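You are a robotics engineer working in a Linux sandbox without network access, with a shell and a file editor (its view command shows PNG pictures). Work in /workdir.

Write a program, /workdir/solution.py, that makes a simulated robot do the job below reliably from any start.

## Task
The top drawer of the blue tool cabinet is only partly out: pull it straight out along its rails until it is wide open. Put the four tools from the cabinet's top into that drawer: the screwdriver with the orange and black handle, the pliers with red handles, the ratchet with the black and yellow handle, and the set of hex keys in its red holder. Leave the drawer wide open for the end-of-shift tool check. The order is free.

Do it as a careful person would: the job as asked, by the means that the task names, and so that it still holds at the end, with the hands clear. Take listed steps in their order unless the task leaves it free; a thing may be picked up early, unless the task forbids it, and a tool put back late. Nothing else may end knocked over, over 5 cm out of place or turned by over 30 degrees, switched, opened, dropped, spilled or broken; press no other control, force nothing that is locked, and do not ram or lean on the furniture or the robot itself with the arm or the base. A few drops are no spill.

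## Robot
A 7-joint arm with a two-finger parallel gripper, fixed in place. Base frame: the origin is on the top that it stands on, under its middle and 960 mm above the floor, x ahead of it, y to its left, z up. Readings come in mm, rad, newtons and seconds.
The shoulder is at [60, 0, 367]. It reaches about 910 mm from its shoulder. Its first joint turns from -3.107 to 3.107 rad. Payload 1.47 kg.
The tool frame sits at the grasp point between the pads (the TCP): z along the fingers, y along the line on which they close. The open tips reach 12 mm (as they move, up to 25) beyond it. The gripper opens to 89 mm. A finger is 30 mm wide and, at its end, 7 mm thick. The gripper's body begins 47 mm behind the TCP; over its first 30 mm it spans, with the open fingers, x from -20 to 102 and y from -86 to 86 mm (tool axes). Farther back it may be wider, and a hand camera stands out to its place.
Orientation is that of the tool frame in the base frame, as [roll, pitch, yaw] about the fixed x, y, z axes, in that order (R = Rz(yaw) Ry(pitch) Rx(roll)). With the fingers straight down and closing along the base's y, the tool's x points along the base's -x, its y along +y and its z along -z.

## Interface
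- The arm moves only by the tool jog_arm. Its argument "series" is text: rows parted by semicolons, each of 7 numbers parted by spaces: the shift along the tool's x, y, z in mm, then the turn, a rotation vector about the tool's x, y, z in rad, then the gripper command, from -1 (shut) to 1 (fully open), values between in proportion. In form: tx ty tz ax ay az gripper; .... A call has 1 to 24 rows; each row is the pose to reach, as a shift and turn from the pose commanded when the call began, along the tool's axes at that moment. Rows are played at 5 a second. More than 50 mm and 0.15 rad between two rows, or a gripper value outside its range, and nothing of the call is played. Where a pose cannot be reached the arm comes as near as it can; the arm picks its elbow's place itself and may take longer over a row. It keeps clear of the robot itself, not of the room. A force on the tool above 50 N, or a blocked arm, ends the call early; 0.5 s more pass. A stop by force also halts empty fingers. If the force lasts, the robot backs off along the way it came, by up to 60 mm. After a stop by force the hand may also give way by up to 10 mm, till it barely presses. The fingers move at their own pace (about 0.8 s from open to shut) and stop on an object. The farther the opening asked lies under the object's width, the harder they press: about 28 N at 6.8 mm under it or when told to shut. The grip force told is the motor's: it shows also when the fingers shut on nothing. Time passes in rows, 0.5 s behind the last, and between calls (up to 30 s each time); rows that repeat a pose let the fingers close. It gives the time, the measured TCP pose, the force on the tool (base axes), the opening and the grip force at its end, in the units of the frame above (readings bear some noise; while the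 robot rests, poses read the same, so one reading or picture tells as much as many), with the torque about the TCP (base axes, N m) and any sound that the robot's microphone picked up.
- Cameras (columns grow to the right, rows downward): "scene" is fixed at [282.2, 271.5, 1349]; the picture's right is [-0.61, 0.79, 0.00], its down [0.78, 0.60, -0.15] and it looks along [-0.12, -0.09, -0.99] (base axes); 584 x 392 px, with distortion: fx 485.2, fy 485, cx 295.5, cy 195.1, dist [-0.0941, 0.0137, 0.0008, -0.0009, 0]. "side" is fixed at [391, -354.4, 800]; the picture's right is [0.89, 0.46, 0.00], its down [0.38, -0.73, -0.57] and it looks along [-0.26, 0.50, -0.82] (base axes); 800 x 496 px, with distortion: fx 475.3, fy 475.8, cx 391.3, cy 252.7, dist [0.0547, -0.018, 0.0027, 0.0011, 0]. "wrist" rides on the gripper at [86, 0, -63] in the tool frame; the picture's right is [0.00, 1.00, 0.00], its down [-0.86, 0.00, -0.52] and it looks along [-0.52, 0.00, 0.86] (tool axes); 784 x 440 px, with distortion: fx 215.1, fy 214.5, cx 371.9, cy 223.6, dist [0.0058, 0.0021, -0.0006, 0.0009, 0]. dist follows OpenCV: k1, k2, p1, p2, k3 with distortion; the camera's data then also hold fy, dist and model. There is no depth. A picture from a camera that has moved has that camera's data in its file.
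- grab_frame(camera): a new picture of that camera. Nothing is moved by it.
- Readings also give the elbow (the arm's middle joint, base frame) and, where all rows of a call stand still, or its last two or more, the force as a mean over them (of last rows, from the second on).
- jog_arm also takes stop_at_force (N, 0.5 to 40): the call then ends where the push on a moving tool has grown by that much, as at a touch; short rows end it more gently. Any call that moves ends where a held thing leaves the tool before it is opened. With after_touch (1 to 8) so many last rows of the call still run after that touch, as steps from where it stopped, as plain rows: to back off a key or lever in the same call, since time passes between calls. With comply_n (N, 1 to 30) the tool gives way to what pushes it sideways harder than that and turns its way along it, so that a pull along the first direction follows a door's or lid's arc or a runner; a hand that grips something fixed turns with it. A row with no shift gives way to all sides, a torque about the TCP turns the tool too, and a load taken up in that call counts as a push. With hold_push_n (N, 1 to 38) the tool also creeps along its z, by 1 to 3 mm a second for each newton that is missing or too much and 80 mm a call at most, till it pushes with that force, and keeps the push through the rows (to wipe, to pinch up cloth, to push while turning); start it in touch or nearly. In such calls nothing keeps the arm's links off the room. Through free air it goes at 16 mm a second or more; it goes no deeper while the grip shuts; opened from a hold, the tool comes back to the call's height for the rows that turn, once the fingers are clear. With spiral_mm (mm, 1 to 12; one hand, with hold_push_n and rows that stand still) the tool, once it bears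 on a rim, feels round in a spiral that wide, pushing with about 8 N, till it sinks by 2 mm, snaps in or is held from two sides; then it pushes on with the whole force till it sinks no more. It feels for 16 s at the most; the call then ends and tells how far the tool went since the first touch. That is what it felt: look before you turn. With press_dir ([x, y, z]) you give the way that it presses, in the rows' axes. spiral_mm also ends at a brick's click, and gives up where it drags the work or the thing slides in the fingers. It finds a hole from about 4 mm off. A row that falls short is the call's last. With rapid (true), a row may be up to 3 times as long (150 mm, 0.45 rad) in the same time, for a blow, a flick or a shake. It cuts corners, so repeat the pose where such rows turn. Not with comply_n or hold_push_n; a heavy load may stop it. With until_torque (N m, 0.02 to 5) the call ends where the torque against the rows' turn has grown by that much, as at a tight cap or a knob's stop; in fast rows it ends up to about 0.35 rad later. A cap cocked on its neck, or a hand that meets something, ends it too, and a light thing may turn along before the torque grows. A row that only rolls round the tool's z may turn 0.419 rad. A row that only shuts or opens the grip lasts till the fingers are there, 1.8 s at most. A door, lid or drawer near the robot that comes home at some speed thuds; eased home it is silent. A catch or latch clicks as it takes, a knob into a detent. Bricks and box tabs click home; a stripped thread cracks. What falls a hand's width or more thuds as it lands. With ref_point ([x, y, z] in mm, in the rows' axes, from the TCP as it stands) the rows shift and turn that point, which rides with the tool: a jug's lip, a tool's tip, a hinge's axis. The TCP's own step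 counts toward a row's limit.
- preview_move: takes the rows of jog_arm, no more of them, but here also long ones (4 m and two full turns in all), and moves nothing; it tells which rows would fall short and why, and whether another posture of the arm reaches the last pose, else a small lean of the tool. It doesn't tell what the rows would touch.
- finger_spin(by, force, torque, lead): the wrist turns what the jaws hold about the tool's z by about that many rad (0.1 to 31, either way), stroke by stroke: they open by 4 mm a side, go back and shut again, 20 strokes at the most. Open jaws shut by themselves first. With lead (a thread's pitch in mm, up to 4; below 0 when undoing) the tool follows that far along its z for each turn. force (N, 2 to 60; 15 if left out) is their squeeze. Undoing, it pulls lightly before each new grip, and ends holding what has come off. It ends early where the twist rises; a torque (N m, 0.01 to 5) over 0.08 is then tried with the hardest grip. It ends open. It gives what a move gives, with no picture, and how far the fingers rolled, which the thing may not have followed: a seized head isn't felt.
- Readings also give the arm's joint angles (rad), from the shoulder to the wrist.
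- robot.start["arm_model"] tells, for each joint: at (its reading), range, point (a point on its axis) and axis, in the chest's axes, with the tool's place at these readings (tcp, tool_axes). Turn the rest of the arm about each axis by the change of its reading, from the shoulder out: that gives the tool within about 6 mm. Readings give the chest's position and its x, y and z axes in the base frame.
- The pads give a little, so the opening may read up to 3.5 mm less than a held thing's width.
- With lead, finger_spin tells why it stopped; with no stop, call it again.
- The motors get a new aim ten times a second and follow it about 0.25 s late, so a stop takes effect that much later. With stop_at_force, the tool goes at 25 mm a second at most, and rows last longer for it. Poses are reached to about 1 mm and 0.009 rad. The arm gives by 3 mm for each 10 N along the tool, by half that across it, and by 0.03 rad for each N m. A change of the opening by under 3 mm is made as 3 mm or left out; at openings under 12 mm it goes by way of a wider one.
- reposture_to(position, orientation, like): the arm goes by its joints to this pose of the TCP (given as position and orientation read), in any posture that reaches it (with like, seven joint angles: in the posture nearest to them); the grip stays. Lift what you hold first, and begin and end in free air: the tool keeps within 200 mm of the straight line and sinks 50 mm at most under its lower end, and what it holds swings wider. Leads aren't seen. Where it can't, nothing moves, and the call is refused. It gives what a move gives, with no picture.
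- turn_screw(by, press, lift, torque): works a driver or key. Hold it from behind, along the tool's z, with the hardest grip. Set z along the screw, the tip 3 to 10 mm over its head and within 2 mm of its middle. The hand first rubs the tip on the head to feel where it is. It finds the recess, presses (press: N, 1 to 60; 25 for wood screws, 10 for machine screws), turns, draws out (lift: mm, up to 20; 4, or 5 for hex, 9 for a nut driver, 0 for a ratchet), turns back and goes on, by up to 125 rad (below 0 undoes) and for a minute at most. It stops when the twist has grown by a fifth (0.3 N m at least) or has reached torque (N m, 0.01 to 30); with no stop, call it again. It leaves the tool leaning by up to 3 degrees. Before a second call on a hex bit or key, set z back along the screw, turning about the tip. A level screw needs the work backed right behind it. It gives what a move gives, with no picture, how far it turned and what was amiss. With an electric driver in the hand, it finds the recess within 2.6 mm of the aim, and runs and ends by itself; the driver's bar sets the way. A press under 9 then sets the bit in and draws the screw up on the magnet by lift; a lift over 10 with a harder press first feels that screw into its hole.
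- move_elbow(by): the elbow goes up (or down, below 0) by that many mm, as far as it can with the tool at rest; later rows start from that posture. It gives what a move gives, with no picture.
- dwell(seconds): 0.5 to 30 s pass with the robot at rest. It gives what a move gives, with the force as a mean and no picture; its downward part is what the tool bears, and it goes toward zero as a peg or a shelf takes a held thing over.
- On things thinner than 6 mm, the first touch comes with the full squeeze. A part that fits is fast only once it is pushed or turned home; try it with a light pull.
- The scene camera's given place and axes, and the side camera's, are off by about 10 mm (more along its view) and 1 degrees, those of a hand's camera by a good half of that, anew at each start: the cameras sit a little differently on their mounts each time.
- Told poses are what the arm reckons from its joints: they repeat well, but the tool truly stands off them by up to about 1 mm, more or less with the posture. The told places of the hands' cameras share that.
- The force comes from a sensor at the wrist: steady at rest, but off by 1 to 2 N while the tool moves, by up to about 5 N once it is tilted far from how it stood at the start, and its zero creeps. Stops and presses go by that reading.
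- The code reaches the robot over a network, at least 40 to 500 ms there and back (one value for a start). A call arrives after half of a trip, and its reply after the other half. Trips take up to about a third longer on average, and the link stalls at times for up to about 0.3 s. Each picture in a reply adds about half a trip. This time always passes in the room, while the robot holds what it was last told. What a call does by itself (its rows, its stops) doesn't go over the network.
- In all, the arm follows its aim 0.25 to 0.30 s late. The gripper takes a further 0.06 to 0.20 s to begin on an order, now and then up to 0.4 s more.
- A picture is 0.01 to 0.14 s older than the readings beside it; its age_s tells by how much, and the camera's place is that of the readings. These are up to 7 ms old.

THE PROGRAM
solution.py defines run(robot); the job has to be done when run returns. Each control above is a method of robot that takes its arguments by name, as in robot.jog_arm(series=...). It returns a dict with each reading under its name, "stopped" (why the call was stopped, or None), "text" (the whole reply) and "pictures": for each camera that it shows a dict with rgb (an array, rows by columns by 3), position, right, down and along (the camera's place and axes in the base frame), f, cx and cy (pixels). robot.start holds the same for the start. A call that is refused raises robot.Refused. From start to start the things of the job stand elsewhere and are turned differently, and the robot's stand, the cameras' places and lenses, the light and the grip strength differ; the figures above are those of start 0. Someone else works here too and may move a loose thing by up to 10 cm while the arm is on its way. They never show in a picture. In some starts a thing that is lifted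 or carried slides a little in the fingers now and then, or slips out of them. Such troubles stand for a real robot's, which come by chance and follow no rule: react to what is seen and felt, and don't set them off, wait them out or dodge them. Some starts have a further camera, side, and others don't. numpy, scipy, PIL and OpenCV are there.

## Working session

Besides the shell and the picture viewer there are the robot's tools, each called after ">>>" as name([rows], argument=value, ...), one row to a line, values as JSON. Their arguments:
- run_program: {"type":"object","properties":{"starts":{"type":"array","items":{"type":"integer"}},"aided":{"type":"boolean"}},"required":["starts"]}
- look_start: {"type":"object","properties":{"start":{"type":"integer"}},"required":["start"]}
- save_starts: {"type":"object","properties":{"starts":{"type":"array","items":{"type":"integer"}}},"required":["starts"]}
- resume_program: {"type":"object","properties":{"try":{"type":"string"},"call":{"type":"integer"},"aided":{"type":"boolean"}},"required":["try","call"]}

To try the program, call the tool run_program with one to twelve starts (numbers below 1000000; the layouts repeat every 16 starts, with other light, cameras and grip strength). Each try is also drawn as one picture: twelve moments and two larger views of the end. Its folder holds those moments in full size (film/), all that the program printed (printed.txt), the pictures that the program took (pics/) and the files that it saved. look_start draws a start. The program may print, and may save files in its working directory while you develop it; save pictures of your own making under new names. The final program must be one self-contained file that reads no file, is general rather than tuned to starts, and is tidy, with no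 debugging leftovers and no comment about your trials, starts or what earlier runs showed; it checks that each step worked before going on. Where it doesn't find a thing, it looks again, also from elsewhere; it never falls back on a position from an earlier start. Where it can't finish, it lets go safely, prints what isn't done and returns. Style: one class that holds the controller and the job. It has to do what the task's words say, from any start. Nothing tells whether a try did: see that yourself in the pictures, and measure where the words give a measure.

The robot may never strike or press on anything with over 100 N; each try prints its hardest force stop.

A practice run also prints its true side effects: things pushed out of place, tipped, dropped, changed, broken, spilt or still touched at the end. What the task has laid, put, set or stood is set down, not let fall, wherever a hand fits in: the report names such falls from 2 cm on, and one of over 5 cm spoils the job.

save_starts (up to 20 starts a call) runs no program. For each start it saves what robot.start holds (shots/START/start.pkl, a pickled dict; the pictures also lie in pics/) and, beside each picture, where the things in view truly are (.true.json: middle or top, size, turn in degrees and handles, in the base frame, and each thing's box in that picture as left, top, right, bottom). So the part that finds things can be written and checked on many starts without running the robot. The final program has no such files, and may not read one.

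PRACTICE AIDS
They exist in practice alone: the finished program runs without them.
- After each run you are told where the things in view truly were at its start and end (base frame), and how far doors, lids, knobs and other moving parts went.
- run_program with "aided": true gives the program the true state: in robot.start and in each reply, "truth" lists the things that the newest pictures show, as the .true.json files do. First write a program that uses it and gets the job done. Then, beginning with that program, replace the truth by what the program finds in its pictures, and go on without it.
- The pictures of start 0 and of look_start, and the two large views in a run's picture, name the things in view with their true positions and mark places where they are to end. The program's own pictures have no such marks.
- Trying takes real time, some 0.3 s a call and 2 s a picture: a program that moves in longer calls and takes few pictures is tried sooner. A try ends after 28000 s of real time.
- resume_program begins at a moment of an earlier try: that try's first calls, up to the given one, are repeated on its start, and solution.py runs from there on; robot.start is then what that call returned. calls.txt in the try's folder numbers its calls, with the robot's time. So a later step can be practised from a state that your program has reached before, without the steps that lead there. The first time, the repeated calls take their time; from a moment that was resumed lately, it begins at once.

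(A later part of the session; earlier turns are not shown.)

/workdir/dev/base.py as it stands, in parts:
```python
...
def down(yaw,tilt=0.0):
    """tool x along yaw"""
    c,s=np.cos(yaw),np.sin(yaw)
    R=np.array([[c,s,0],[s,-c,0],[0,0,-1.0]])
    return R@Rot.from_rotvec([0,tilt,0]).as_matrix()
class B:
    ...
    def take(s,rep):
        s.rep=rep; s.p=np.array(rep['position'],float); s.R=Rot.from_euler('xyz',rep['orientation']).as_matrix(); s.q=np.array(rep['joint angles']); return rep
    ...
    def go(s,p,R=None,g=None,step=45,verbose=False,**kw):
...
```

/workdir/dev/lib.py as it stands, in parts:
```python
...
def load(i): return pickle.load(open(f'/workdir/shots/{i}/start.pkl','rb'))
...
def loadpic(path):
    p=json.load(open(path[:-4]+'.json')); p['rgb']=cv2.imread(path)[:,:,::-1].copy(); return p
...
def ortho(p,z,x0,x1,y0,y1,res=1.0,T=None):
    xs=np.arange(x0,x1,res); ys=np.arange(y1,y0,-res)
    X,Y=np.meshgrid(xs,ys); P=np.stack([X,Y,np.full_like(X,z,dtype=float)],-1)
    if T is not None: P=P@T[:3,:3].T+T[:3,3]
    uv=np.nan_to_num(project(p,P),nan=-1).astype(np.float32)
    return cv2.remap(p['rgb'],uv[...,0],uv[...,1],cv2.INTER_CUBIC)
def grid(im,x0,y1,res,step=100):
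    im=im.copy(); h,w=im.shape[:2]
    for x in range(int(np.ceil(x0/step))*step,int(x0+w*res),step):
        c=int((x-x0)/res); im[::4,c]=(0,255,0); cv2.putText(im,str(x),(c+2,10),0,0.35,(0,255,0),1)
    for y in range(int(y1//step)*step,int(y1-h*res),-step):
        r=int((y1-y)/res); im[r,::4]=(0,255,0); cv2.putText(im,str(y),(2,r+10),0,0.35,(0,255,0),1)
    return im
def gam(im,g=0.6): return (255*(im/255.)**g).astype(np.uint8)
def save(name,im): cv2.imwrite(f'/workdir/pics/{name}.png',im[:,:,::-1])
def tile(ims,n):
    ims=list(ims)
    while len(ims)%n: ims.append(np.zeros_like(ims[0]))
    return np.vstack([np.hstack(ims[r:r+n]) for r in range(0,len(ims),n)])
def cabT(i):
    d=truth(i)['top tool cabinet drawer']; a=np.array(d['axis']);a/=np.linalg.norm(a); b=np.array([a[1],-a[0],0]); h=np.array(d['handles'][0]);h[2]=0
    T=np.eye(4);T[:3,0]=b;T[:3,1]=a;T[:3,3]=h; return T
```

```bash
cd /workdir/runs/003_start0; sed -e 's/the force on the tool changed.*tool got/TOUCH/' -e 's/would fall short: //' -e 's/(row .*rad; /(/' -e 's/ the last pose//' -e 's/ from here; it does with the tool turned by//' -e 's/rad about the base axes//' printed.txt | grep -v '^chest' | cut -c1-170; ls pics | grep png
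```

```text
go [260 352  60] -> [260.1 352.   60. ] q [ 0.955  0.403  0.08   2.47  -0.115  0.274 -2.002] F [0.4, -0.1, -0.2] w 88.8 None t 1.9
go [260 352 -35] -> [260.2 352.  -35. ] q [ 1.019  0.731  0.01   2.36  -0.133  0.051 -1.981] F [-0.1, 0.1, 0.5] w 88.8 None t 6.6
go [260 352 -35] -> [260.3 351.5 -35.4] q [ 1.025  0.731  0.007  2.356 -0.134  0.061 -1.979] F [1.0, -0.9, 1.6] w 54.0 None t 8.7
54.0 27.8 [1.5, 0.0, 0.3] [260.2, 352.3, -35.4]
go [260 400 -35] -> [260.1 397.8 -35.3] q [ 1.063  0.778  0.023  2.211 -0.127  0.161 -1.936] F [2.5, -1.9, 0.1] w 54.0 None t 12.6
go [260 500 -35] -> [260.1 499.9 -35.1] q [ 1.148  0.925  0.037  1.84  -0.087  0.387 -1.888] F [2.4, -1.2, -2.6] w 54.0 None t 14.8
go [260 560 -35] -> [260.  559.1 -35.1] q [ 1.196  1.045  0.035  1.569 -0.061  0.536 -1.876] F [2.7, -2.1, -3.4] w 54.0 None t 16.6
time_s: 19.3
position: [259.9, 592.1, -35.4]
orientation: [-3.124, 0.0, -3.142]
contact_force: [1.9, 2.2, -3.2]
torque: [-0.49, -0.22, -0.01]
gripper_width: 54.0
finger_force: 28.1
joint angles: [1.213, 1.136, 0.042, 1.374, -0.073, 0.651, -1.852]
elbow: [159.1, 269.9, 443.1]
joints allow a turn about the tool's z of: [5.411, -1.571]
stopped in row 10: TOUCH []
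[2.9, 1.7, -5.4] [259.7, 591.6, -35.1]
go [260. 592. -35.] -> [259.7 591.6 -35. ] q [ 1.21   1.127  0.044  1.393 -0.073  0.628 -1.852] F [0.4, 0.0, 0.0] w 79.9 None t 23.3
go [260. 592.  65.] -> [259.5 591.2  67.6] q [ 1.18   0.88   0.079  1.52  -0.086  0.745 -1.848] F [-0.1, 0.1, -0.2] w 79.9 None t 24.9
go [300 400 200] -> [299.6 400.2 200. ] q [ 0.949  0.173  0.082  2.225 -0.016  0.745 -2.1  ] F [0.2, 0.1, 0.1] w 79.9 None t 28.5
go [300 400   0] -> [3.000e+02 4.002e+02 2.000e-01] q [ 0.995  0.696  0.028  2.185 -0.079  0.264 -2.051] F [0.3, -0.1, 0.2] w 0.0 None t 30.9
go [300 400 -75] -> [300.6 400.6 -75.1] q [ 1.012  0.932  0.009  2.068 -0.068  0.143 -2.058] F [-0.1, 0.4, 0.2] w 0.0 None t 33.4
go [ 300  400 -130] -> [301.2 401.6 -83.6] q [ 1.011  0.96   0.009  2.049 -0.073  0.134 -2.053] F [0.2, -0.1, 0.9] w 0.0 stopped in row 2: TOUCH t 36.5
go [300 400 -75] -> [298.9 398.3 -75.2] q [ 1.011  0.927  0.009  2.08  -0.077  0.134 -2.049] F [0.0, -0.1, -0.3] w 18.1 None t 38.1
go [ 300  400 -130] -> [299.4 398.6 -82.7] q [ 1.009  0.953  0.01   2.063 -0.082  0.126 -2.046] F [0.0, -0.1, 0.9] w 18.1 stopped in row 2: TOUCH t 41.0
go [300 400 -75] -> [300.3 400.3 -75.6] q [ 1.007  0.932  0.012  2.07  -0.084  0.14  -2.046] F [0.1, 0.1, -0.3] w 30.7 None t 42.5
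go [ 300  400 -130] -> [300.9 401.  -83.1] q [ 1.005  0.956  0.012  2.053 -0.091  0.134 -2.04 ] F [0.4, -0.1, 0.2] w 30.7 stopped in row 2: TOUCH t 45.5
go [300 400 -75] -> [299.4 399.3 -75.2] q [ 1.005  0.929  0.012  2.075 -0.093  0.136 -2.037] F [0.3, 0.3, 0.0] w 44.0 None t 47.0
go [ 300  400 -130] -> [299.3 399.8 -84.3] q [ 1.004  0.958  0.012  2.056 -0.099  0.127 -2.032] F [0.2, -0.5, 1.7] w 44.0 stopped in row 2: TOUCH t 50.1
go [300 400 -75] -> [299.8 399.4 -74.8] q [ 1.002  0.929  0.016  2.075 -0.103  0.138 -2.03 ] F [0.3, 0.2, -0.2] w 58.1 None t 51.6
go [ 300  400 -130] -> [300.3 400.4 -86.4] q [ 0.998  0.967  0.016  2.049 -0.11   0.126 -2.025] F [0.4, -0.1, 1.4] w 58.1 stopped in row 3: TOUCH t 54.7
go [300 400 -75] -> [299.6 399.  -75.5] q [ 0.997  0.93   0.017  2.075 -0.113  0.136 -2.023] F [0.1, 0.1, 0.0] w 70.7 None t 56.3
go [ 300  400 -130] -> [300.  399.8 -89.5] q [ 0.997  0.976  0.016  2.046 -0.12   0.12  -2.016] F [0.6, 0.3, 1.2] w 71.0 stopped in row 3: TOUCH t 59.6
go [300 400 -75] -> [299.7 399.7 -75.7] q [ 0.993  0.932  0.019  2.073 -0.124  0.138 -2.014] F [0.6, -0.2, 0.4] w 88.8 None t 61.1
go [ 300  400 -130] -> [299.9 399.9 -95.7] q [ 0.993  0.995  0.017  2.032 -0.134  0.115 -2.005] F [0.5, 0.0, 1.5] w 88.8 stopped in row 4: TOUCH t 64.6
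go [300 400 200] -> [300.8 399.5 199.9] q [ 0.892  0.171  0.14   2.231 -0.038  0.738 -2.086] F [0.2, 0.3, 0.0] w 88.8 None t 66.8
time_s: 74.4
position: [479.8, -0.5, 200.6]
orientation: [-3.138, -0.002, 3.14]
contact_force: [0.1, 0.1, 0.0]
torque: [-0.02, 0.01, 0.01]
gripper_width: 88.8
finger_force: 0.0
joint angles: [1.075, 0.077, -1.075, 2.4, 0.099, 0.709, 3.07]
elbow: [122.9, 20.0, 657.0]
go [480   0 200] -> [480.    0.7 199.9] q [ 1.388  1.546 -1.784  2.281  1.419  1.714  3.061] F [0.3, -0.2, 0.2] w 88.8 None t 76.8
go [480   0 200] -> [480.1   0.6 199.9] q [ 1.339  1.733 -1.855  2.276  1.517  1.89   3.056] F [0.2, -0.1, 0.0] w 88.8 None t 78.5
[180, 0, 26] 0 row 1, 2, 3, 4 (no clear posture reaches [0.0, 0.262, 0.0] )
[180, 0, 26] 60 row 1, 2, 3, 4 (no clear posture reaches [-0.14, 0.506, 0.0] )
[180, 0, 26] 90 row 1, 2, 3, 4 (no clear posture reaches from here)
[180, 0, 26] 150 row 1, 2, 3, 4 (no clear posture reaches [-0.14, 0.506, 0.0] )
[180, 0, 26] -150 row 1, 2, 3, 4 (no clear posture reaches [0.14, 0.506, 0.0] )
[180, 0, 26] -90 row 1, 2, 3, 4 (no clear posture reaches from here)
[180, 0, 26] -60 row 1, 2, 3, 4 (no clear posture reaches [0.14, 0.506, 0.0] )
[200, 0, 26] 0 row 1, 2, 3, 4 (another posture of the arm reaches)
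[200, 0, 26] 60 row 1, 2, 3, 4 (no clear posture reaches [0.14, 0.227, 0.0] )
[200, 0, 26] 90 row 1, 2, 3, 4 (no clear posture reaches [0.0, 0.524, 0.0] )
[200, 0, 26] 150 row 1, 2, 3, 4 (no clear posture reaches [-0.07, 0.262, 0.0] )
[200, 0, 26] -150 row 1, 2, 3, 4 (no clear posture reaches [-0.262, 0.454, 0.0] )
[200, 0, 26] -90 row 1, 2, 3, 4 (no clear posture reaches [-0.367, 0.367, 0.0] )
[200, 0, 26] -60 row 1, 2, 3, 4 (no clear posture reaches [-0.122, 0.227, 0.0] )
[230, 0, 26] 0 row 1, 2, 3, 4 (another posture of the arm reaches)
[230, 0, 26] 60 row 1, 2, 3, 4 (another posture of the arm reaches)
[230, 0, 26] 90 row 1, 2, 3, 4 (another posture of the arm reaches)
[230, 0, 26] 150 row 1, 2, 3, 4 (no clear posture reaches [-0.227, 0.14, 0.0] )
[230, 0, 26] -150 row 1, 2, 3, 4 (no clear posture reaches [-0.122, 0.227, 0.0] )
[230, 0, 26] -90 row 1, 2, 3, 4 (another posture of the arm reaches)
[230, 0, 26] -60 row 1, 2, 3, 4 (another posture of the arm reaches)
[260, 0, 26] 0 row 1, 2, 3, 4 (another posture of the arm reaches)
[260, 0, 26] 60 row 1, 2, 3, 4 (another posture of the arm reaches)
[260, 0, 26] 90 row 1, 2, 3, 4 (another posture of the arm reaches)
[260, 0, 26] 150 row 2, 3, 4 (another posture of the arm reaches)
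[260, 0, 26] -150 row 2, 3, 4 (another posture of the arm reaches)
[260, 0, 26] -90 row 2, 3, 4 (another posture of the arm reaches)
[260, 0, 26] -60 row 2, 3, 4 (another posture of the arm reaches)
[300, 0, 26] 0 row 1, 2, 3, 4 (another posture of the arm reaches)
[300, 0, 26] 60 row 1, 2, 3, 4 (another posture of the arm reaches)
[300, 0, 26] 90 row 1, 2, 3, 4 (another posture of the arm reaches)
[300, 0, 26] 150 every row is in reach
[300, 0, 26] -150 every row is in reach
[300, 0, 26] -90 every row is in reach
[300, 0, 26] -60 every row is in reach
[200, -100, 26] 0 row 1, 2, 3, 4 (another posture of the arm reaches)
[200, -100, 26] 60 row 1, 2, 3, 4 (no clear posture reaches [0.14, 0.227, 0.0] )
[200, -100, 26] 90 row 1, 2, 3, 4 (no clear posture reaches [0.0, 0.524, 0.0] )
[200, -100, 26] 150 row 1, 2, 3, 4 (no clear posture reaches [0.14, 0.227, 0.0] )
[200, -100, 26] -150 row 1, 2, 3, 4 (no clear posture reaches [-0.122, 0.227, 0.0] )
[200, -100, 26] -90 row 1, 2, 3, 4 (no clear posture reaches [-0.367, 0.367, 0.0] )
[200, -100, 26] -60 row 1, 2, 3, 4 (no clear posture reaches [-0.122, 0.227, 0.0] )
[180, -140, 26] 0 row 1, 2, 3, 4 (another posture of the arm reaches)
[180, -140, 26] 60 row 1, 2, 3, 4 (no clear posture reaches [-0.14, 0.506, 0.0] )
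[180, -140, 26] 90 row 1, 2, 3, 4 (no clear posture reaches [0.192, 0.192, 0.0] )
[180, -140, 26] 150 row 1, 2, 3, 4 (no clear posture reaches [-0.07, 0.262, 0.0] )
[180, -140, 26] -150 row 1, 2, 3, 4 (no clear posture reaches [-0.122, 0.227, 0.0] )
[180, -140, 26] -90 row 1, 2, 3, 4 (no clear posture reaches [0.192, 0.192, 0.0] )
[180, -140, 26] -60 row 1, 2, 3, 4 (another posture of the arm reaches)
[200, 130, 26] 0 row 1, 2, 3, 4 (another posture of the arm reaches)
[200, 130, 26] 60 row 1, 2, 3, 4 (no clear posture reaches [0.14, 0.227, 0.0] )
[200, 130, 26] 90 row 1, 2, 3, 4 (no clear posture reaches [0.0, 0.524, 0.0] )
[200, 130, 26] 150 row 1, 2, 3, 4 (no clear posture reaches [-0.07, 0.262, 0.0] )
[200, 130, 26] -150 row 1, 2, 3, 4 (no clear posture reaches [-0.244, 0.07, 0.0] )
[200, 130, 26] -90 row 1, 2, 3, 4 (no clear posture reaches [-0.367, 0.367, 0.0] )
[200, 130, 26] -60 row 1, 2, 3, 4 (no clear posture reaches [-0.122, 0.227, 0.0] )
000_scene.png
000_side.png
000_wrist.png
006_wrist.png
014_wrist.png
018_scene.png
019_side.png
021_wrist.png
024_wrist.png
053_scene.png
054_side.png
058_wrist.png
060_wrist.png
```

```bash
cd /workdir/dev; python3 -c "
from lib import *
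ims=[cv2.resize(gam(loadpic(f'/workdir/runs/003_start0/pics/{n}.png')['rgb'],0.7),(784,460)) for n in ['006_wrist','021_wrist','019_side','018_scene']]
ims+=[cv2.resize(gam(load(i)['pictures']['side']['rgb'],0.7),(784,460)) for i in (4,1)]
save('t',tile(ims,2))"
```

```text
(no output)
```

View /workdir/pics/t.png

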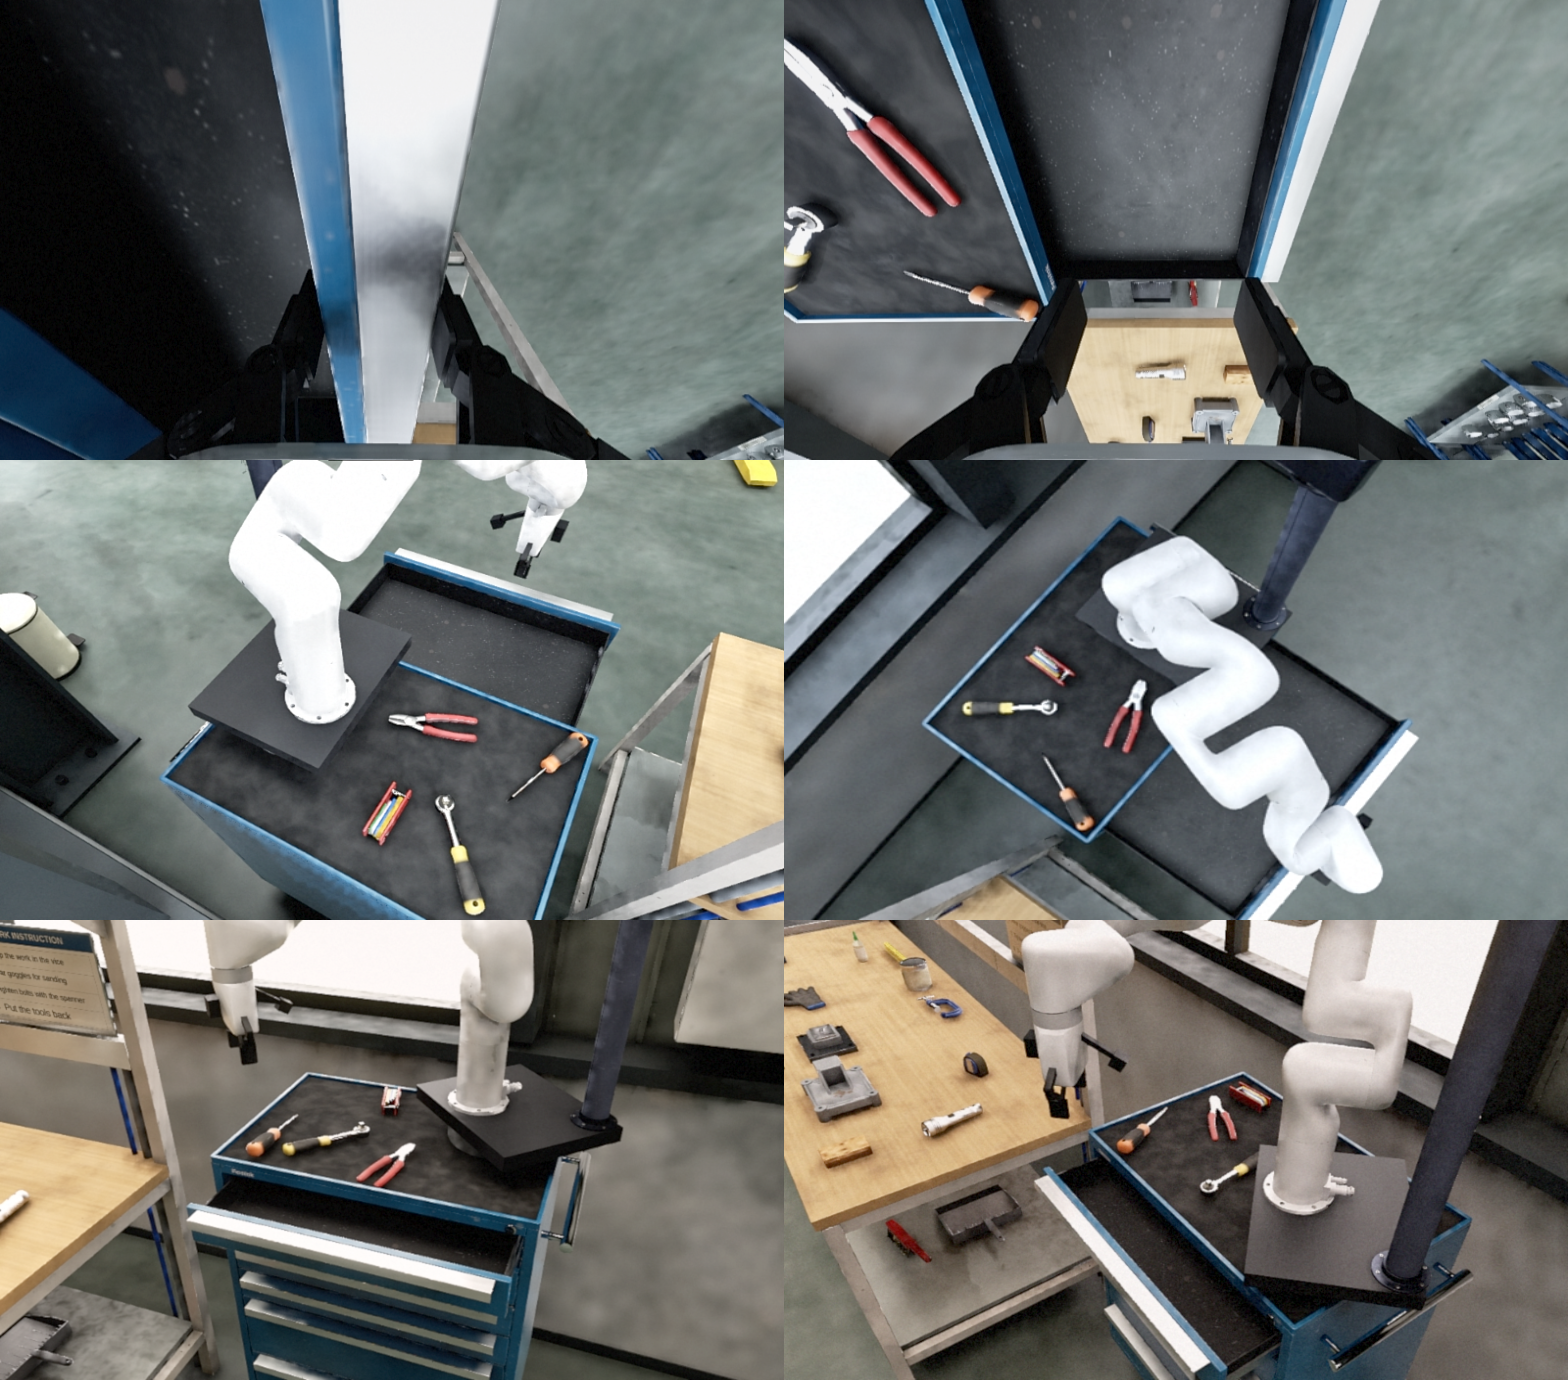

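```bash
cd /workdir/dev; python3 -c "
from lib import *
ims=[]
for i,c,z in [(12,'scene',-960),(9,'scene',-960),(5,'side',-960),(12,'scene',-110),(9,'scene',-110),(4,'side',-110)]:
    s=load(i); im=grid(gam(ortho(s['pictures'][c],z,-1000,1000,-1500,500,4,cabT(i)),0.5),-1000,500,4,200); cv2.putText(im,f'{i} {z}',(40,45),0,0.8,(255,255,0),2); ims.append(im)
# vertical planes: x_cab horizontal, z vertical
for i,c,y in [(5,'side',-950),(4,'side',-950),(12,'scene',-950)]:
    T=cabT(i)@np.array([[1,0,0,0],[0,0,1,0],[0,1,0,0],[0,0,0,1.]])
    s=load(i); im=grid(gam(ortho(s['pictures'][c],y,-1000,1000,-1000,1000,4,T),0.5),-1000,1000,4,200); cv2.putText(im,f'{i} y={y}',(40,45),0,0.8,(255,255,0),2); ims.append(im)
save('t',tile(ims,3))
"
```

```text
(no output)
```

View /workdir/pics/t.png

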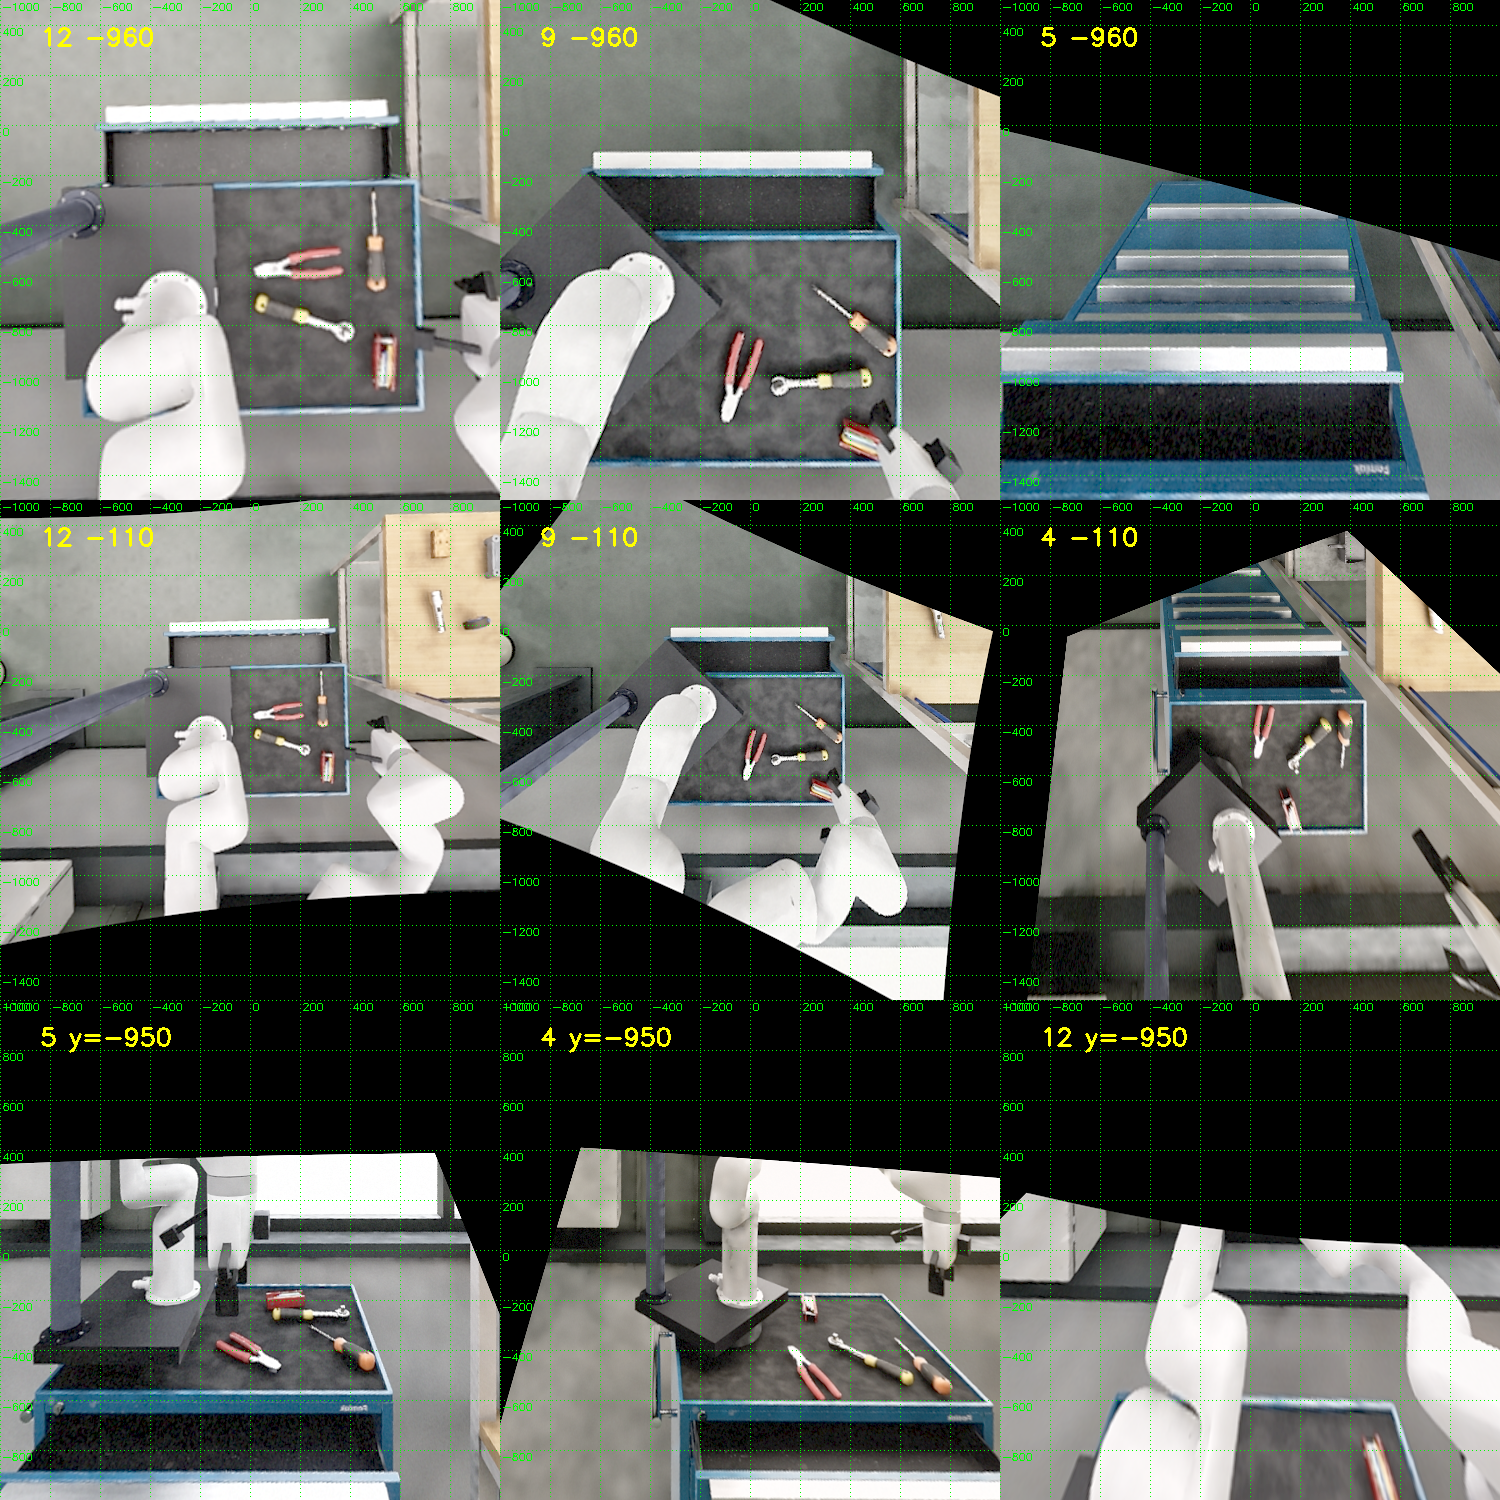

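```bash
cd /workdir/dev; python3 -c "
from lib import *
from scipy.spatial.transform import Rotation as Rot
ims=[]
for i,pl in [(5,'xz'),(4,'xz'),(1,'xz'),(13,'yz'),(10,'yz'),(12,'yz')]:
    s=load(i); R=Rot.from_euler('xyz',s['orientation']).as_matrix(); T=np.eye(4); T[:3,3]=s['position']
    T[:3,0]=R[:,0] if pl=='xz' else R[:,1]; T[:3,1]=-R[:,2]; T[:3,2]=R[:,1] if pl=='xz' else R[:,0]
    im=grid(gam(ortho(s['pictures']['side'],0,-200,200,-60,340,0.8,T),0.6),-200,340,0.8,50); cv2.putText(im,f'{i} {pl}',(40,45),0,0.8,(255,255,0),2); ims.append(im)
save('t',tile(ims,3))
"
```

```text
(no output)
```

View /workdir/pics/t.png

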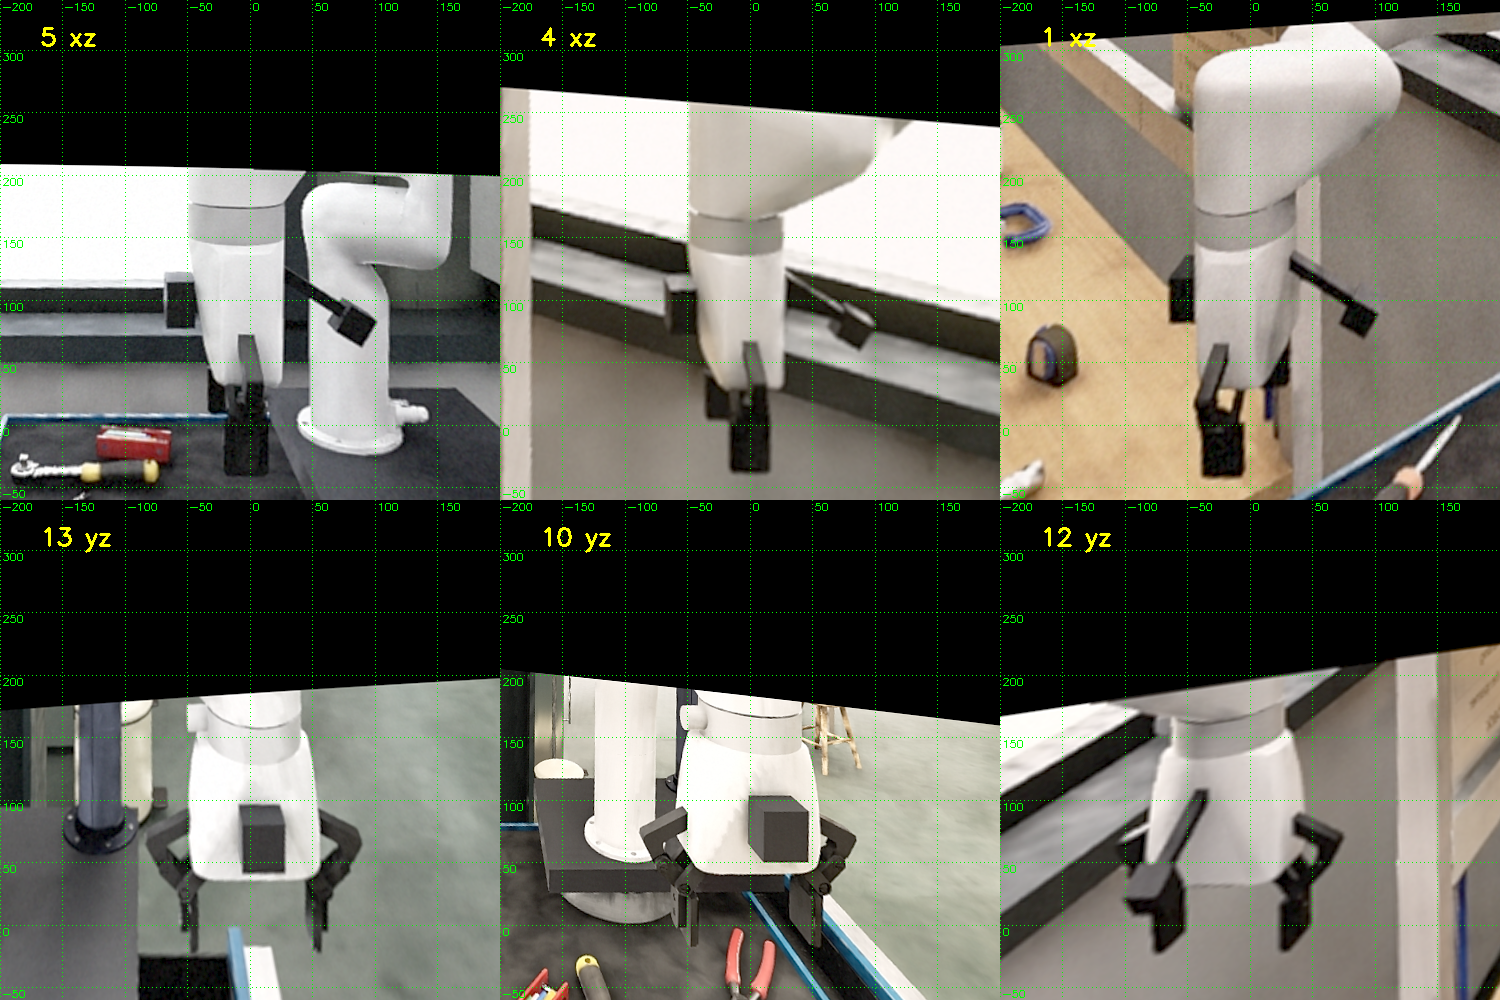

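```bash
cd /workdir; cat > dev/kin.py <<'E'
class Arm:
    def __init__(self, start):
        m = start["arm_model"]; chest = np.array(start["chest position"], float)
        self.at = np.array(m["at"]); self.low, self.high = np.array(m["range"]).T
        self.points = np.array(m["point"]) + chest
        self.axes = np.array(m["axis"]); self.axes /= np.linalg.norm(self.axes, axis=1)[:, None]
        self.tcp = np.array(m["tcp"]) + chest
        self.tool = Rot.from_matrix(np.array(m["tool_axes"]).T).as_matrix()
    def forward(self, q):
        q = np.atleast_2d(q); R = np.tile(np.eye(3), (len(q), 1, 1)); t = np.zeros((len(q), 3)); P = []; A = []
        for j in range(7):
            P.append(R @ self.points[j] + t); A.append(R @ self.axes[j])
            R = R @ Rot.from_rotvec(np.outer(q[:, j] - self.at[j], self.axes[j])).as_matrix()
            t = P[-1] - R @ self.points[j]
        return R @ self.tcp + t, R @ self.tool, np.stack(P, 1), np.stack(A, 1)
    def solve(self, p, R, seeds, n=40):
        q = np.atleast_2d(seeds).astype(float)
        for _ in range(n):
            tp, tR, P, A = self.forward(q)
            e = np.hstack([(p - tp) / 300, Rot.from_matrix(R @ tR.transpose(0, 2, 1)).as_rotvec()])
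            J = np.concatenate([np.cross(A, tp[:, None] - P) / 300, A], 2)
            dq = (J @ np.linalg.solve(J.transpose(0, 2, 1) @ J + 1e-3 * np.eye(6), e[..., None]))[..., 0]
            q = np.clip(q + dq / np.maximum(1, np.abs(dq).max(1, keepdims=True) / 0.4), self.low, self.high)
        return q, np.linalg.norm(e, axis=1) < 0.005
E
cd dev; python3 -c "
from lib import *
from base import *
exec(open('kin.py').read())
np.set_printoptions(precision=2,suppress=True,linewidth=150)
a=Arm(load(0))
for i in range(1,6):
    s=load(i); p,R,P,A=a.forward(s['joint angles']); print(p[0]-s['position'],Rot.from_matrix(R[0]).as_euler('xyz'),P[0,3]-s['elbow'])
p,R,P,A=a.forward(np.zeros(7)); print(p,R,P,A)
for pos,yaw in (([230,0,26],90),([200,0,26],0),([400,0,150],0),([400,0,150],90)):
    seeds=np.array([[j1,0.3,-j1,2.5,j5,j6,j7] for j1 in (-1.5,0,1.5) for j5,j6 in ((0,0.5),(1.5,0.5),(-1.5,0.5),(0,-0.5)) for j7 in (-1.5,1.5)])
    q,ok=a.solve(np.array(pos),down(np.radians(yaw)),seeds); P=a.forward(q)[2]
    print(pos,yaw)
    for k in np.where(ok)[0][::2]: print(q[k],P[k,3].round(),P[k,4].round())
"
```

```text
[0.04 0.73 0.23] [-3.14  0.   -3.14] [ 0.72 -0.43  0.15]
[-0.25 -0.08  0.04] [ 3.14 -0.   -3.14] [-0.7   0.02 -0.03]
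[-0.42  0.15 -0.12] [3.14 0.   3.14] [-0.49 -0.57  0.18]
[-0.12 -0.25  0.3 ] [-3.14  0.    3.14] [-0.88  0.28  0.45]
[-0.23  0.85  0.1 ] [ 3.14  0.   -3.14] [ 0.47  0.04 -0.59]
[[ -40.97    0.1  1249.26]] [[[-1. -0.  0.]
  [ 0. -1.  0.]
  [ 0.  0.  1.]]] [[[  60.      0.1   367.  ]
  [  60.      0.1   367.  ]
  [  60.02    0.07  660.01]
  [ 112.51    0.06  660.01]
  [  35.02    0.06 1002.48]
  [  35.02    0.06 1002.48]
  [ -40.99    0.13 1099.46]]] [[[ 0.  0.  1.]
  [ 0.  1.  0.]
  [ 0.  0.  1.]
  [-0.  1.  0.]
  [-0. -0.  1.]
  [ 0.  1.  0.]
  [ 0.  0.  1.]]]
[230, 0, 26] 90
[-0.44  0.47  0.58  3.13  0.59 -0.46 -2.03] [228. -47. 608.] [162.  33. 273.]
[-0.44  0.47  0.58  3.13  0.6  -0.46 -2.03] [228. -48. 608.] [162.  34. 273.]
[-2.49 -0.6   2.32  3.08 -0.88 -0.56 -0.84] [238.  87. 589.] [173. -51. 273.]
[-2.94 -0.41  2.88  3.16 -0.26 -0.42 -1.38] [222.  19. 616.] [155. -14. 273.]
[ 1.24  0.49 -0.7   2.93  2.06  0.35 -3.05] [148. 152. 607.] [223.  76. 273.]
[-0.55  0.39  0.19  2.83 -2.34  0.1   0.4 ] [200. -74. 619.] [260. -70. 273.]
[-0.12  0.4   0.16  3.16  0.15 -0.42 -1.68] [221. -11. 617.] [155.   8. 273.]
[ 2.69 -0.48 -2.55  3.13  0.6  -0.46 -2.03] [228. -48. 608.] [162.  34. 273.]
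[ 1.56  0.65 -0.91  2.96  2.01  0.55 -2.88] [104. 202. 582.] [210.  73. 273.]
[ 2.11 -0.43 -2.6   2.9  -2.11  0.26  0.03] [ 167. -126.  614.] [232. -76. 273.]
[ 2.96 -0.41 -2.9   3.16  0.23 -0.42 -1.74] [222. -17. 616.] [155.  13. 273.]
[200, 0, 26] 0
[-1.57 -0.58  2.31  3.02  2.15  0.51 -1.39] [ 99. 190. 593.] [186.  75. 273.]
[-1.83  0.75  0.94  3.06 -2.12  0.7   1.21] [  44. -225.  561.] [173. -71. 273.]
[-0.74  0.75  0.84  3.15  0.83 -0.76 -0.73] [ 253. -123.  558.] [143.  51. 273.]
[-0.52  0.38  0.18  2.88 -2.57  0.12  2.23] [200. -68. 621.] [247. -60. 273.]
[ 1.57 -0.58 -2.31  3.02 -2.15  0.51  1.39] [  99. -190.  593.] [186. -75. 273.]
[400, 0, 150] 0
[-2.17  0.11  2.14  2.71 -0.19  0.5   0.14] [ 95. -28. 661.] [325. -10. 397.]
[-2.    0.15  1.95  2.71 -0.28  0.51  0.21] [ 94. -42. 660.] [326. -16. 397.]
[-1.9   0.19  1.84  2.7  -0.37  0.52  0.27] [ 94. -56. 657.] [327. -20. 397.]
[-1.44 -0.66  1.54  2.63  0.99  0.82 -0.72] [ 89. 184. 599.] [343.  50. 397.]
[ 0.14 -0.06 -0.14  2.71 -0.02  0.49  0.01] [ 95.  -3. 663.] [324.  -1. 397.]
[ 0.16 -0.06 -0.16  2.71 -0.02  0.49  0.02] [ 95.  -3. 663.] [324.  -1. 397.]
[-0.04 -0.06  0.04  2.71  0.01  0.49 -0.  ] [ 95.   1. 663.] [324.   0. 397.]
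[ 1.71  0.6  -1.6   2.64  0.94  0.77 -0.68] [ 90. 170. 610.] [341.  48. 397.]
[ 1.75  0.39 -1.65  2.67  0.71  0.63 -0.51] [ 92. 116. 639.] [334.  37. 397.]
[ 1.71  0.59 -1.6   2.64  0.93  0.77 -0.67] [ 90. 168. 611.] [341.  47. 397.]
[ 1.23 -0.19 -1.29  2.7  -0.36  0.52  0.26] [ 94. -54. 658.] [327. -20. 397.]
[ 1.71  0.54 -1.61  2.65  0.88  0.73 -0.64] [ 91. 155. 619.] [339.  45. 397.]
[400, 0, 150] 90
[-1.9   0.19  1.84  2.7  -0.37  0.52 -1.3 ] [ 94. -56. 657.] [327. -20. 397.]
[-1.3  -0.24  1.38  2.69  0.47  0.54 -1.91] [ 94.  71. 654.] [328.  25. 397.]
[-1.74  0.42  1.64  2.67 -0.75  0.65 -1.03] [  92. -124.  636.] [335. -39. 397.]
[-2.6   0.07  2.58  2.71 -0.08  0.49 -1.51] [ 95. -11. 662.] [324.  -4. 397.]
[-0.01 -0.06  0.01  2.71  0.    0.49 -1.57] [ 95.   0. 663.] [324.   0. 397.]
[ 0.14 -0.06 -0.14  2.71 -0.02  0.49 -1.56] [ 95.  -3. 663.] [324.  -1. 397.]
[-0.14 -0.06  0.14  2.71  0.02  0.49 -1.58] [ 95.   3. 663.] [324.   1. 397.]
[ 0.12  0.35 -0.15  2.15 -3.05 -0.64  1.48] [209.  10. 625.] [476.  -7. 397.]
[ 2.44  0.08 -2.42  2.71  0.11  0.49 -1.65] [ 95.  16. 662.] [324.   6. 397.]
[ 1.32 -0.26 -1.4   2.69 -0.5   0.55 -1.2 ] [ 94. -78. 652.] [329. -27. 397.]
[ 2.74  0.07 -2.73  2.71  0.06  0.49 -1.61] [ 95.   8. 663.] [324.   3. 397.]
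```

```bash
cd /workdir; cat dev/base.py dev/kin.py > solution.py; cat >> solution.py <<'E'
def posture(a,p,R,qnow):
    rng=np.random.default_rng(0); az=np.arctan2(p[1],p[0]-60)
    seeds=np.array([[az+s*j1,0.6,-s*j3,2.6,s*j5,0.6,j7] for s in (-1,1) for j1,j3,j5 in ((0,0,0),(0.5,0.3,0.5),(1,0.6,1),(1.4,0.8,1.5),(1.6,0.9,2),(1.9,1.0,2.2)) for j7 in (-1.5,0,1.5)])
    q,ok=a.solve(p,R,seeds); P=a.forward(q)[2]
    rw=np.hypot(P[:,4,0]-60,P[:,4,1])
    cost=np.maximum(0,np.abs(q[:,6])-1.8)**2+np.maximum(0,0.45-q[:,5])**2*30+(np.maximum(0,220-rw)/60)**2+np.maximum(0,q[:,3]-2.9)**2*30+0.05*q[:,4]**2+np.maximum(0,np.abs(q[:,0])-2.5)**2*5+np.maximum(0,0.2-q[:,1])*2
    cost[~ok]=1e9
    return q[cost.argmin()],cost.min()
def run(robot):
    b=B(robot); pi=np.pi; a=Arm(robot.start)
    def rep(p,R,q):
        q=a.solve(p,R,q)[0][0]; t=b.rep['time_s']
        r=b.take(robot.reposture_to(position=list(p),orientation=list(Rot.from_matrix(R).as_euler('xyz')),like=list(q))); print('rep',q.round(2),'->',b.q.round(2),round(r['time_s']-t,1),r['stopped'])
    b.go([400,300,220])
    th={t['name']:t for t in robot.start['truth']}
    for name,off,w in (('cross screwdriver',-45,60),('ratchet',-5,60),('hex key set',0,66),('pliers',-5,70)):
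        t=th[name]; yaw=np.radians(t['yaw']); u=np.array([np.cos(yaw),np.sin(yaw),0]); c=np.array(t['centre']); p=c+off*u; p[2]=27
        az=np.arctan2(p[1],p[0]-60); y=yaw if np.cos(yaw-az)>0 else yaw+pi
        R=down(y); q,cost=posture(a,p,R,b.q); print(name,'u',u,'p',p,q.round(2),cost)
        rep(p+[0,0,120],R,q); robot.grab_frame(camera='wrist')
        if name!='pliers':
            b.go(c*[1,1,0]-R[:,0]*60+[0,0,130]); robot.grab_frame(camera='wrist')
            b.go(p+[0,0,120])
        b.go(p+[0,0,50],g=w/44.4-1); robot.grab_frame(camera='wrist')
        r0=robot.dwell(seconds=1)
        b.go(p,stop_at_force=6,step=10); robot.grab_frame(camera='wrist'); b.go(p,g=-1); b.take(robot.dwell(seconds=0.5)); print(b.rep['gripper_width'],b.rep['finger_force'],b.rep['contact_force'])
        b.go(p+[0,0,50],step=10); r=robot.dwell(seconds=1); robot.grab_frame(camera='wrist'); robot.grab_frame(camera='side')
        F=np.array(r['contact_force'])-r0['contact_force']; T=np.array(r['torque'])-r0['torque']
        print('F',F,'T',T,'com offset',np.array([T[1],-T[0],0])/-F[2]*1000@u+off,'w',r['gripper_width'])
        b.go(p+[0,0,-5],stop_at_force=3,step=10); b.go(b.p,g=w/44.4-1); b.go(p+[0,0,120]); robot.grab_frame(camera='wrist'); b.go(b.p,g=1)
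E
```

```text
(no output)
```

>>> run_program(starts=[0], aided=true)

```text
start 0: the program crashed; ended at 88 s after 65 calls; force stops 0; side effects: none; picture: runs/004_start0/film.png
truly, at the start (base frame, mm): top tool cabinet drawer middle [200.0, 209.0, -88.0], slid to 130.0 (shut 0.0, open 375.0); cross screwdriver middle [471.0, 94.0, 15.0], turned -112.0 degrees; pliers middle [247.0, 97.0, 8.0], turned -160.0 degrees; ratchet middle [390.0, -120.0, 16.0], turned 129.0 degrees; hex key set middle [259.0, -118.0, 14.0], turned 88.0 degrees
truly, at the end (base frame, mm): top tool cabinet drawer middle [200.0, 209.0, -88.0], slid to 130.0 (shut 0.0, open 375.0); cross screwdriver middle [472.0, 94.0, 15.0], turned -112.0 degrees; pliers middle [247.0, 97.0, 8.0], turned -160.0 degrees; ratchet middle [390.0, -120.0, 16.0], turned 129.0 degrees; hex key set middle [260.0, -118.0, 14.0], turned 88.0 degrees
truly, parts that move: top tool cabinet drawer slides from 0 (shut) to 375 (open) mm: 130 at the start, 130 to 130 on the way, 130 at the end; second tool cabinet drawer slides from 0 (shut) to 375 (open) mm: 0 at the start, 0 to 0 on the way, 0 at the end; third tool cabinet drawer slides from 0 (shut) to 375 (open) mm: 0 at the start, 0 to 0 on the way, 0 at the end
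 w 88.8 None t 65.4
go [ 259. -118.   77.] -> [ 258.5 -118.1   76.4] q [ 1.379  1.073 -1.388  2.922  1.627  1.045  0.094] F [0.5, 0.3, 0.4] w 65.9 None t 66.7
go [ 259. -118.   27.] -> [ 259.9 -118.1   27.4] q [ 1.215  1.119 -1.126  2.845  1.861  1.007 -0.003] F [0.5, 0.2, 0.1] w 65.9 None t 71.8
go [ 259. -118.   27.] -> [ 258.5 -117.9   27.2] q [ 1.215  1.117 -1.122  2.847  1.864  1.007 -0.007] F [0.4, 0.3, 0.7] w 35.9 None t 74.3
35.9 27.8 [0.0, 0.6, 1.6]
go [ 259. -118.   77.] -> [ 258.6 -117.5   76.4] q [ 1.381  1.054 -1.389  2.925  1.625  1.026  0.094] F [0.6, -0.2, -1.8] w 35.9 None t 77.4
F [-0.3 -0.5 -1.8] T [ 0.08 -0.05 -0.01] com offset -45.38680055369595 w 35.9
go [ 259. -118.   22.] -> [ 259.6 -117.9   26.9] q [ 1.203  1.101 -1.121  2.843  1.857  0.99  -0.01 ] F [0.1, 0.0, -1.7] w 35.9 stopped in row 6: the force on the tool changed by as much as was asked; the commanded pose now lies on the row's line, as far along as the tool got t 83.3
go [ 260. -118.   27.] -> [ 259.8 -118.    26.8] q [ 1.203  1.101 -1.121  2.843  1.859  0.99  -0.01 ] F [0.2, 0.0, 0.1] w 66.2 None t 84.7
go [ 259. -118.  147.] -> [ 257.8 -118.9  147.5] q [ 1.599  1.117 -1.815  2.974  1.253  1.159  0.239] F [0.3, 0.1, 0.2] w 66.2 None t 86.1
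go [ 258. -119.  148.] -> [ 258.  -118.7  147.1] q [ 1.593  1.115 -1.813  2.971  1.25   1.161  0.239] F [0.5, 0.2, 0.0] w 88.8 None t 88.0
pliers u [-0.93969262 -0.34202014  0.        ] p [251.6984631   98.71010072  27.        ] [-0.87  0.6   0.86  2.85 -1.82  0.46  1.4 ] 0.21491444657037262
Traceback (most recent call last):
  File "solution.py", line 69, in run
    rep(p+[0,0,120],R,q); robot.grab_frame(camera='wrist')
    ~~~^^^^^^^^^^^^^^^^^
  File "solution.py", line 62, in rep
    r=b.take(robot.reposture_to(position=list(p),orientation=list(Rot.from_matrix(R).as_euler('xyz')),like=list(q))); print('rep',q.round(2),'->',b.q.round(2),round(r['time_s']-t,1),r['stopped'])
             ~~~~~~~~~~~~~~~~~~^^^^^^^^^^^^^^^^^^^^^^^^^^^^^^^^^^^^^^^^^^^^^^^^^^^^^^^^^^^^^^^^^^^^^^^^^^^^^^^^^^^^
Refused: it found no way there; nothing moved
```

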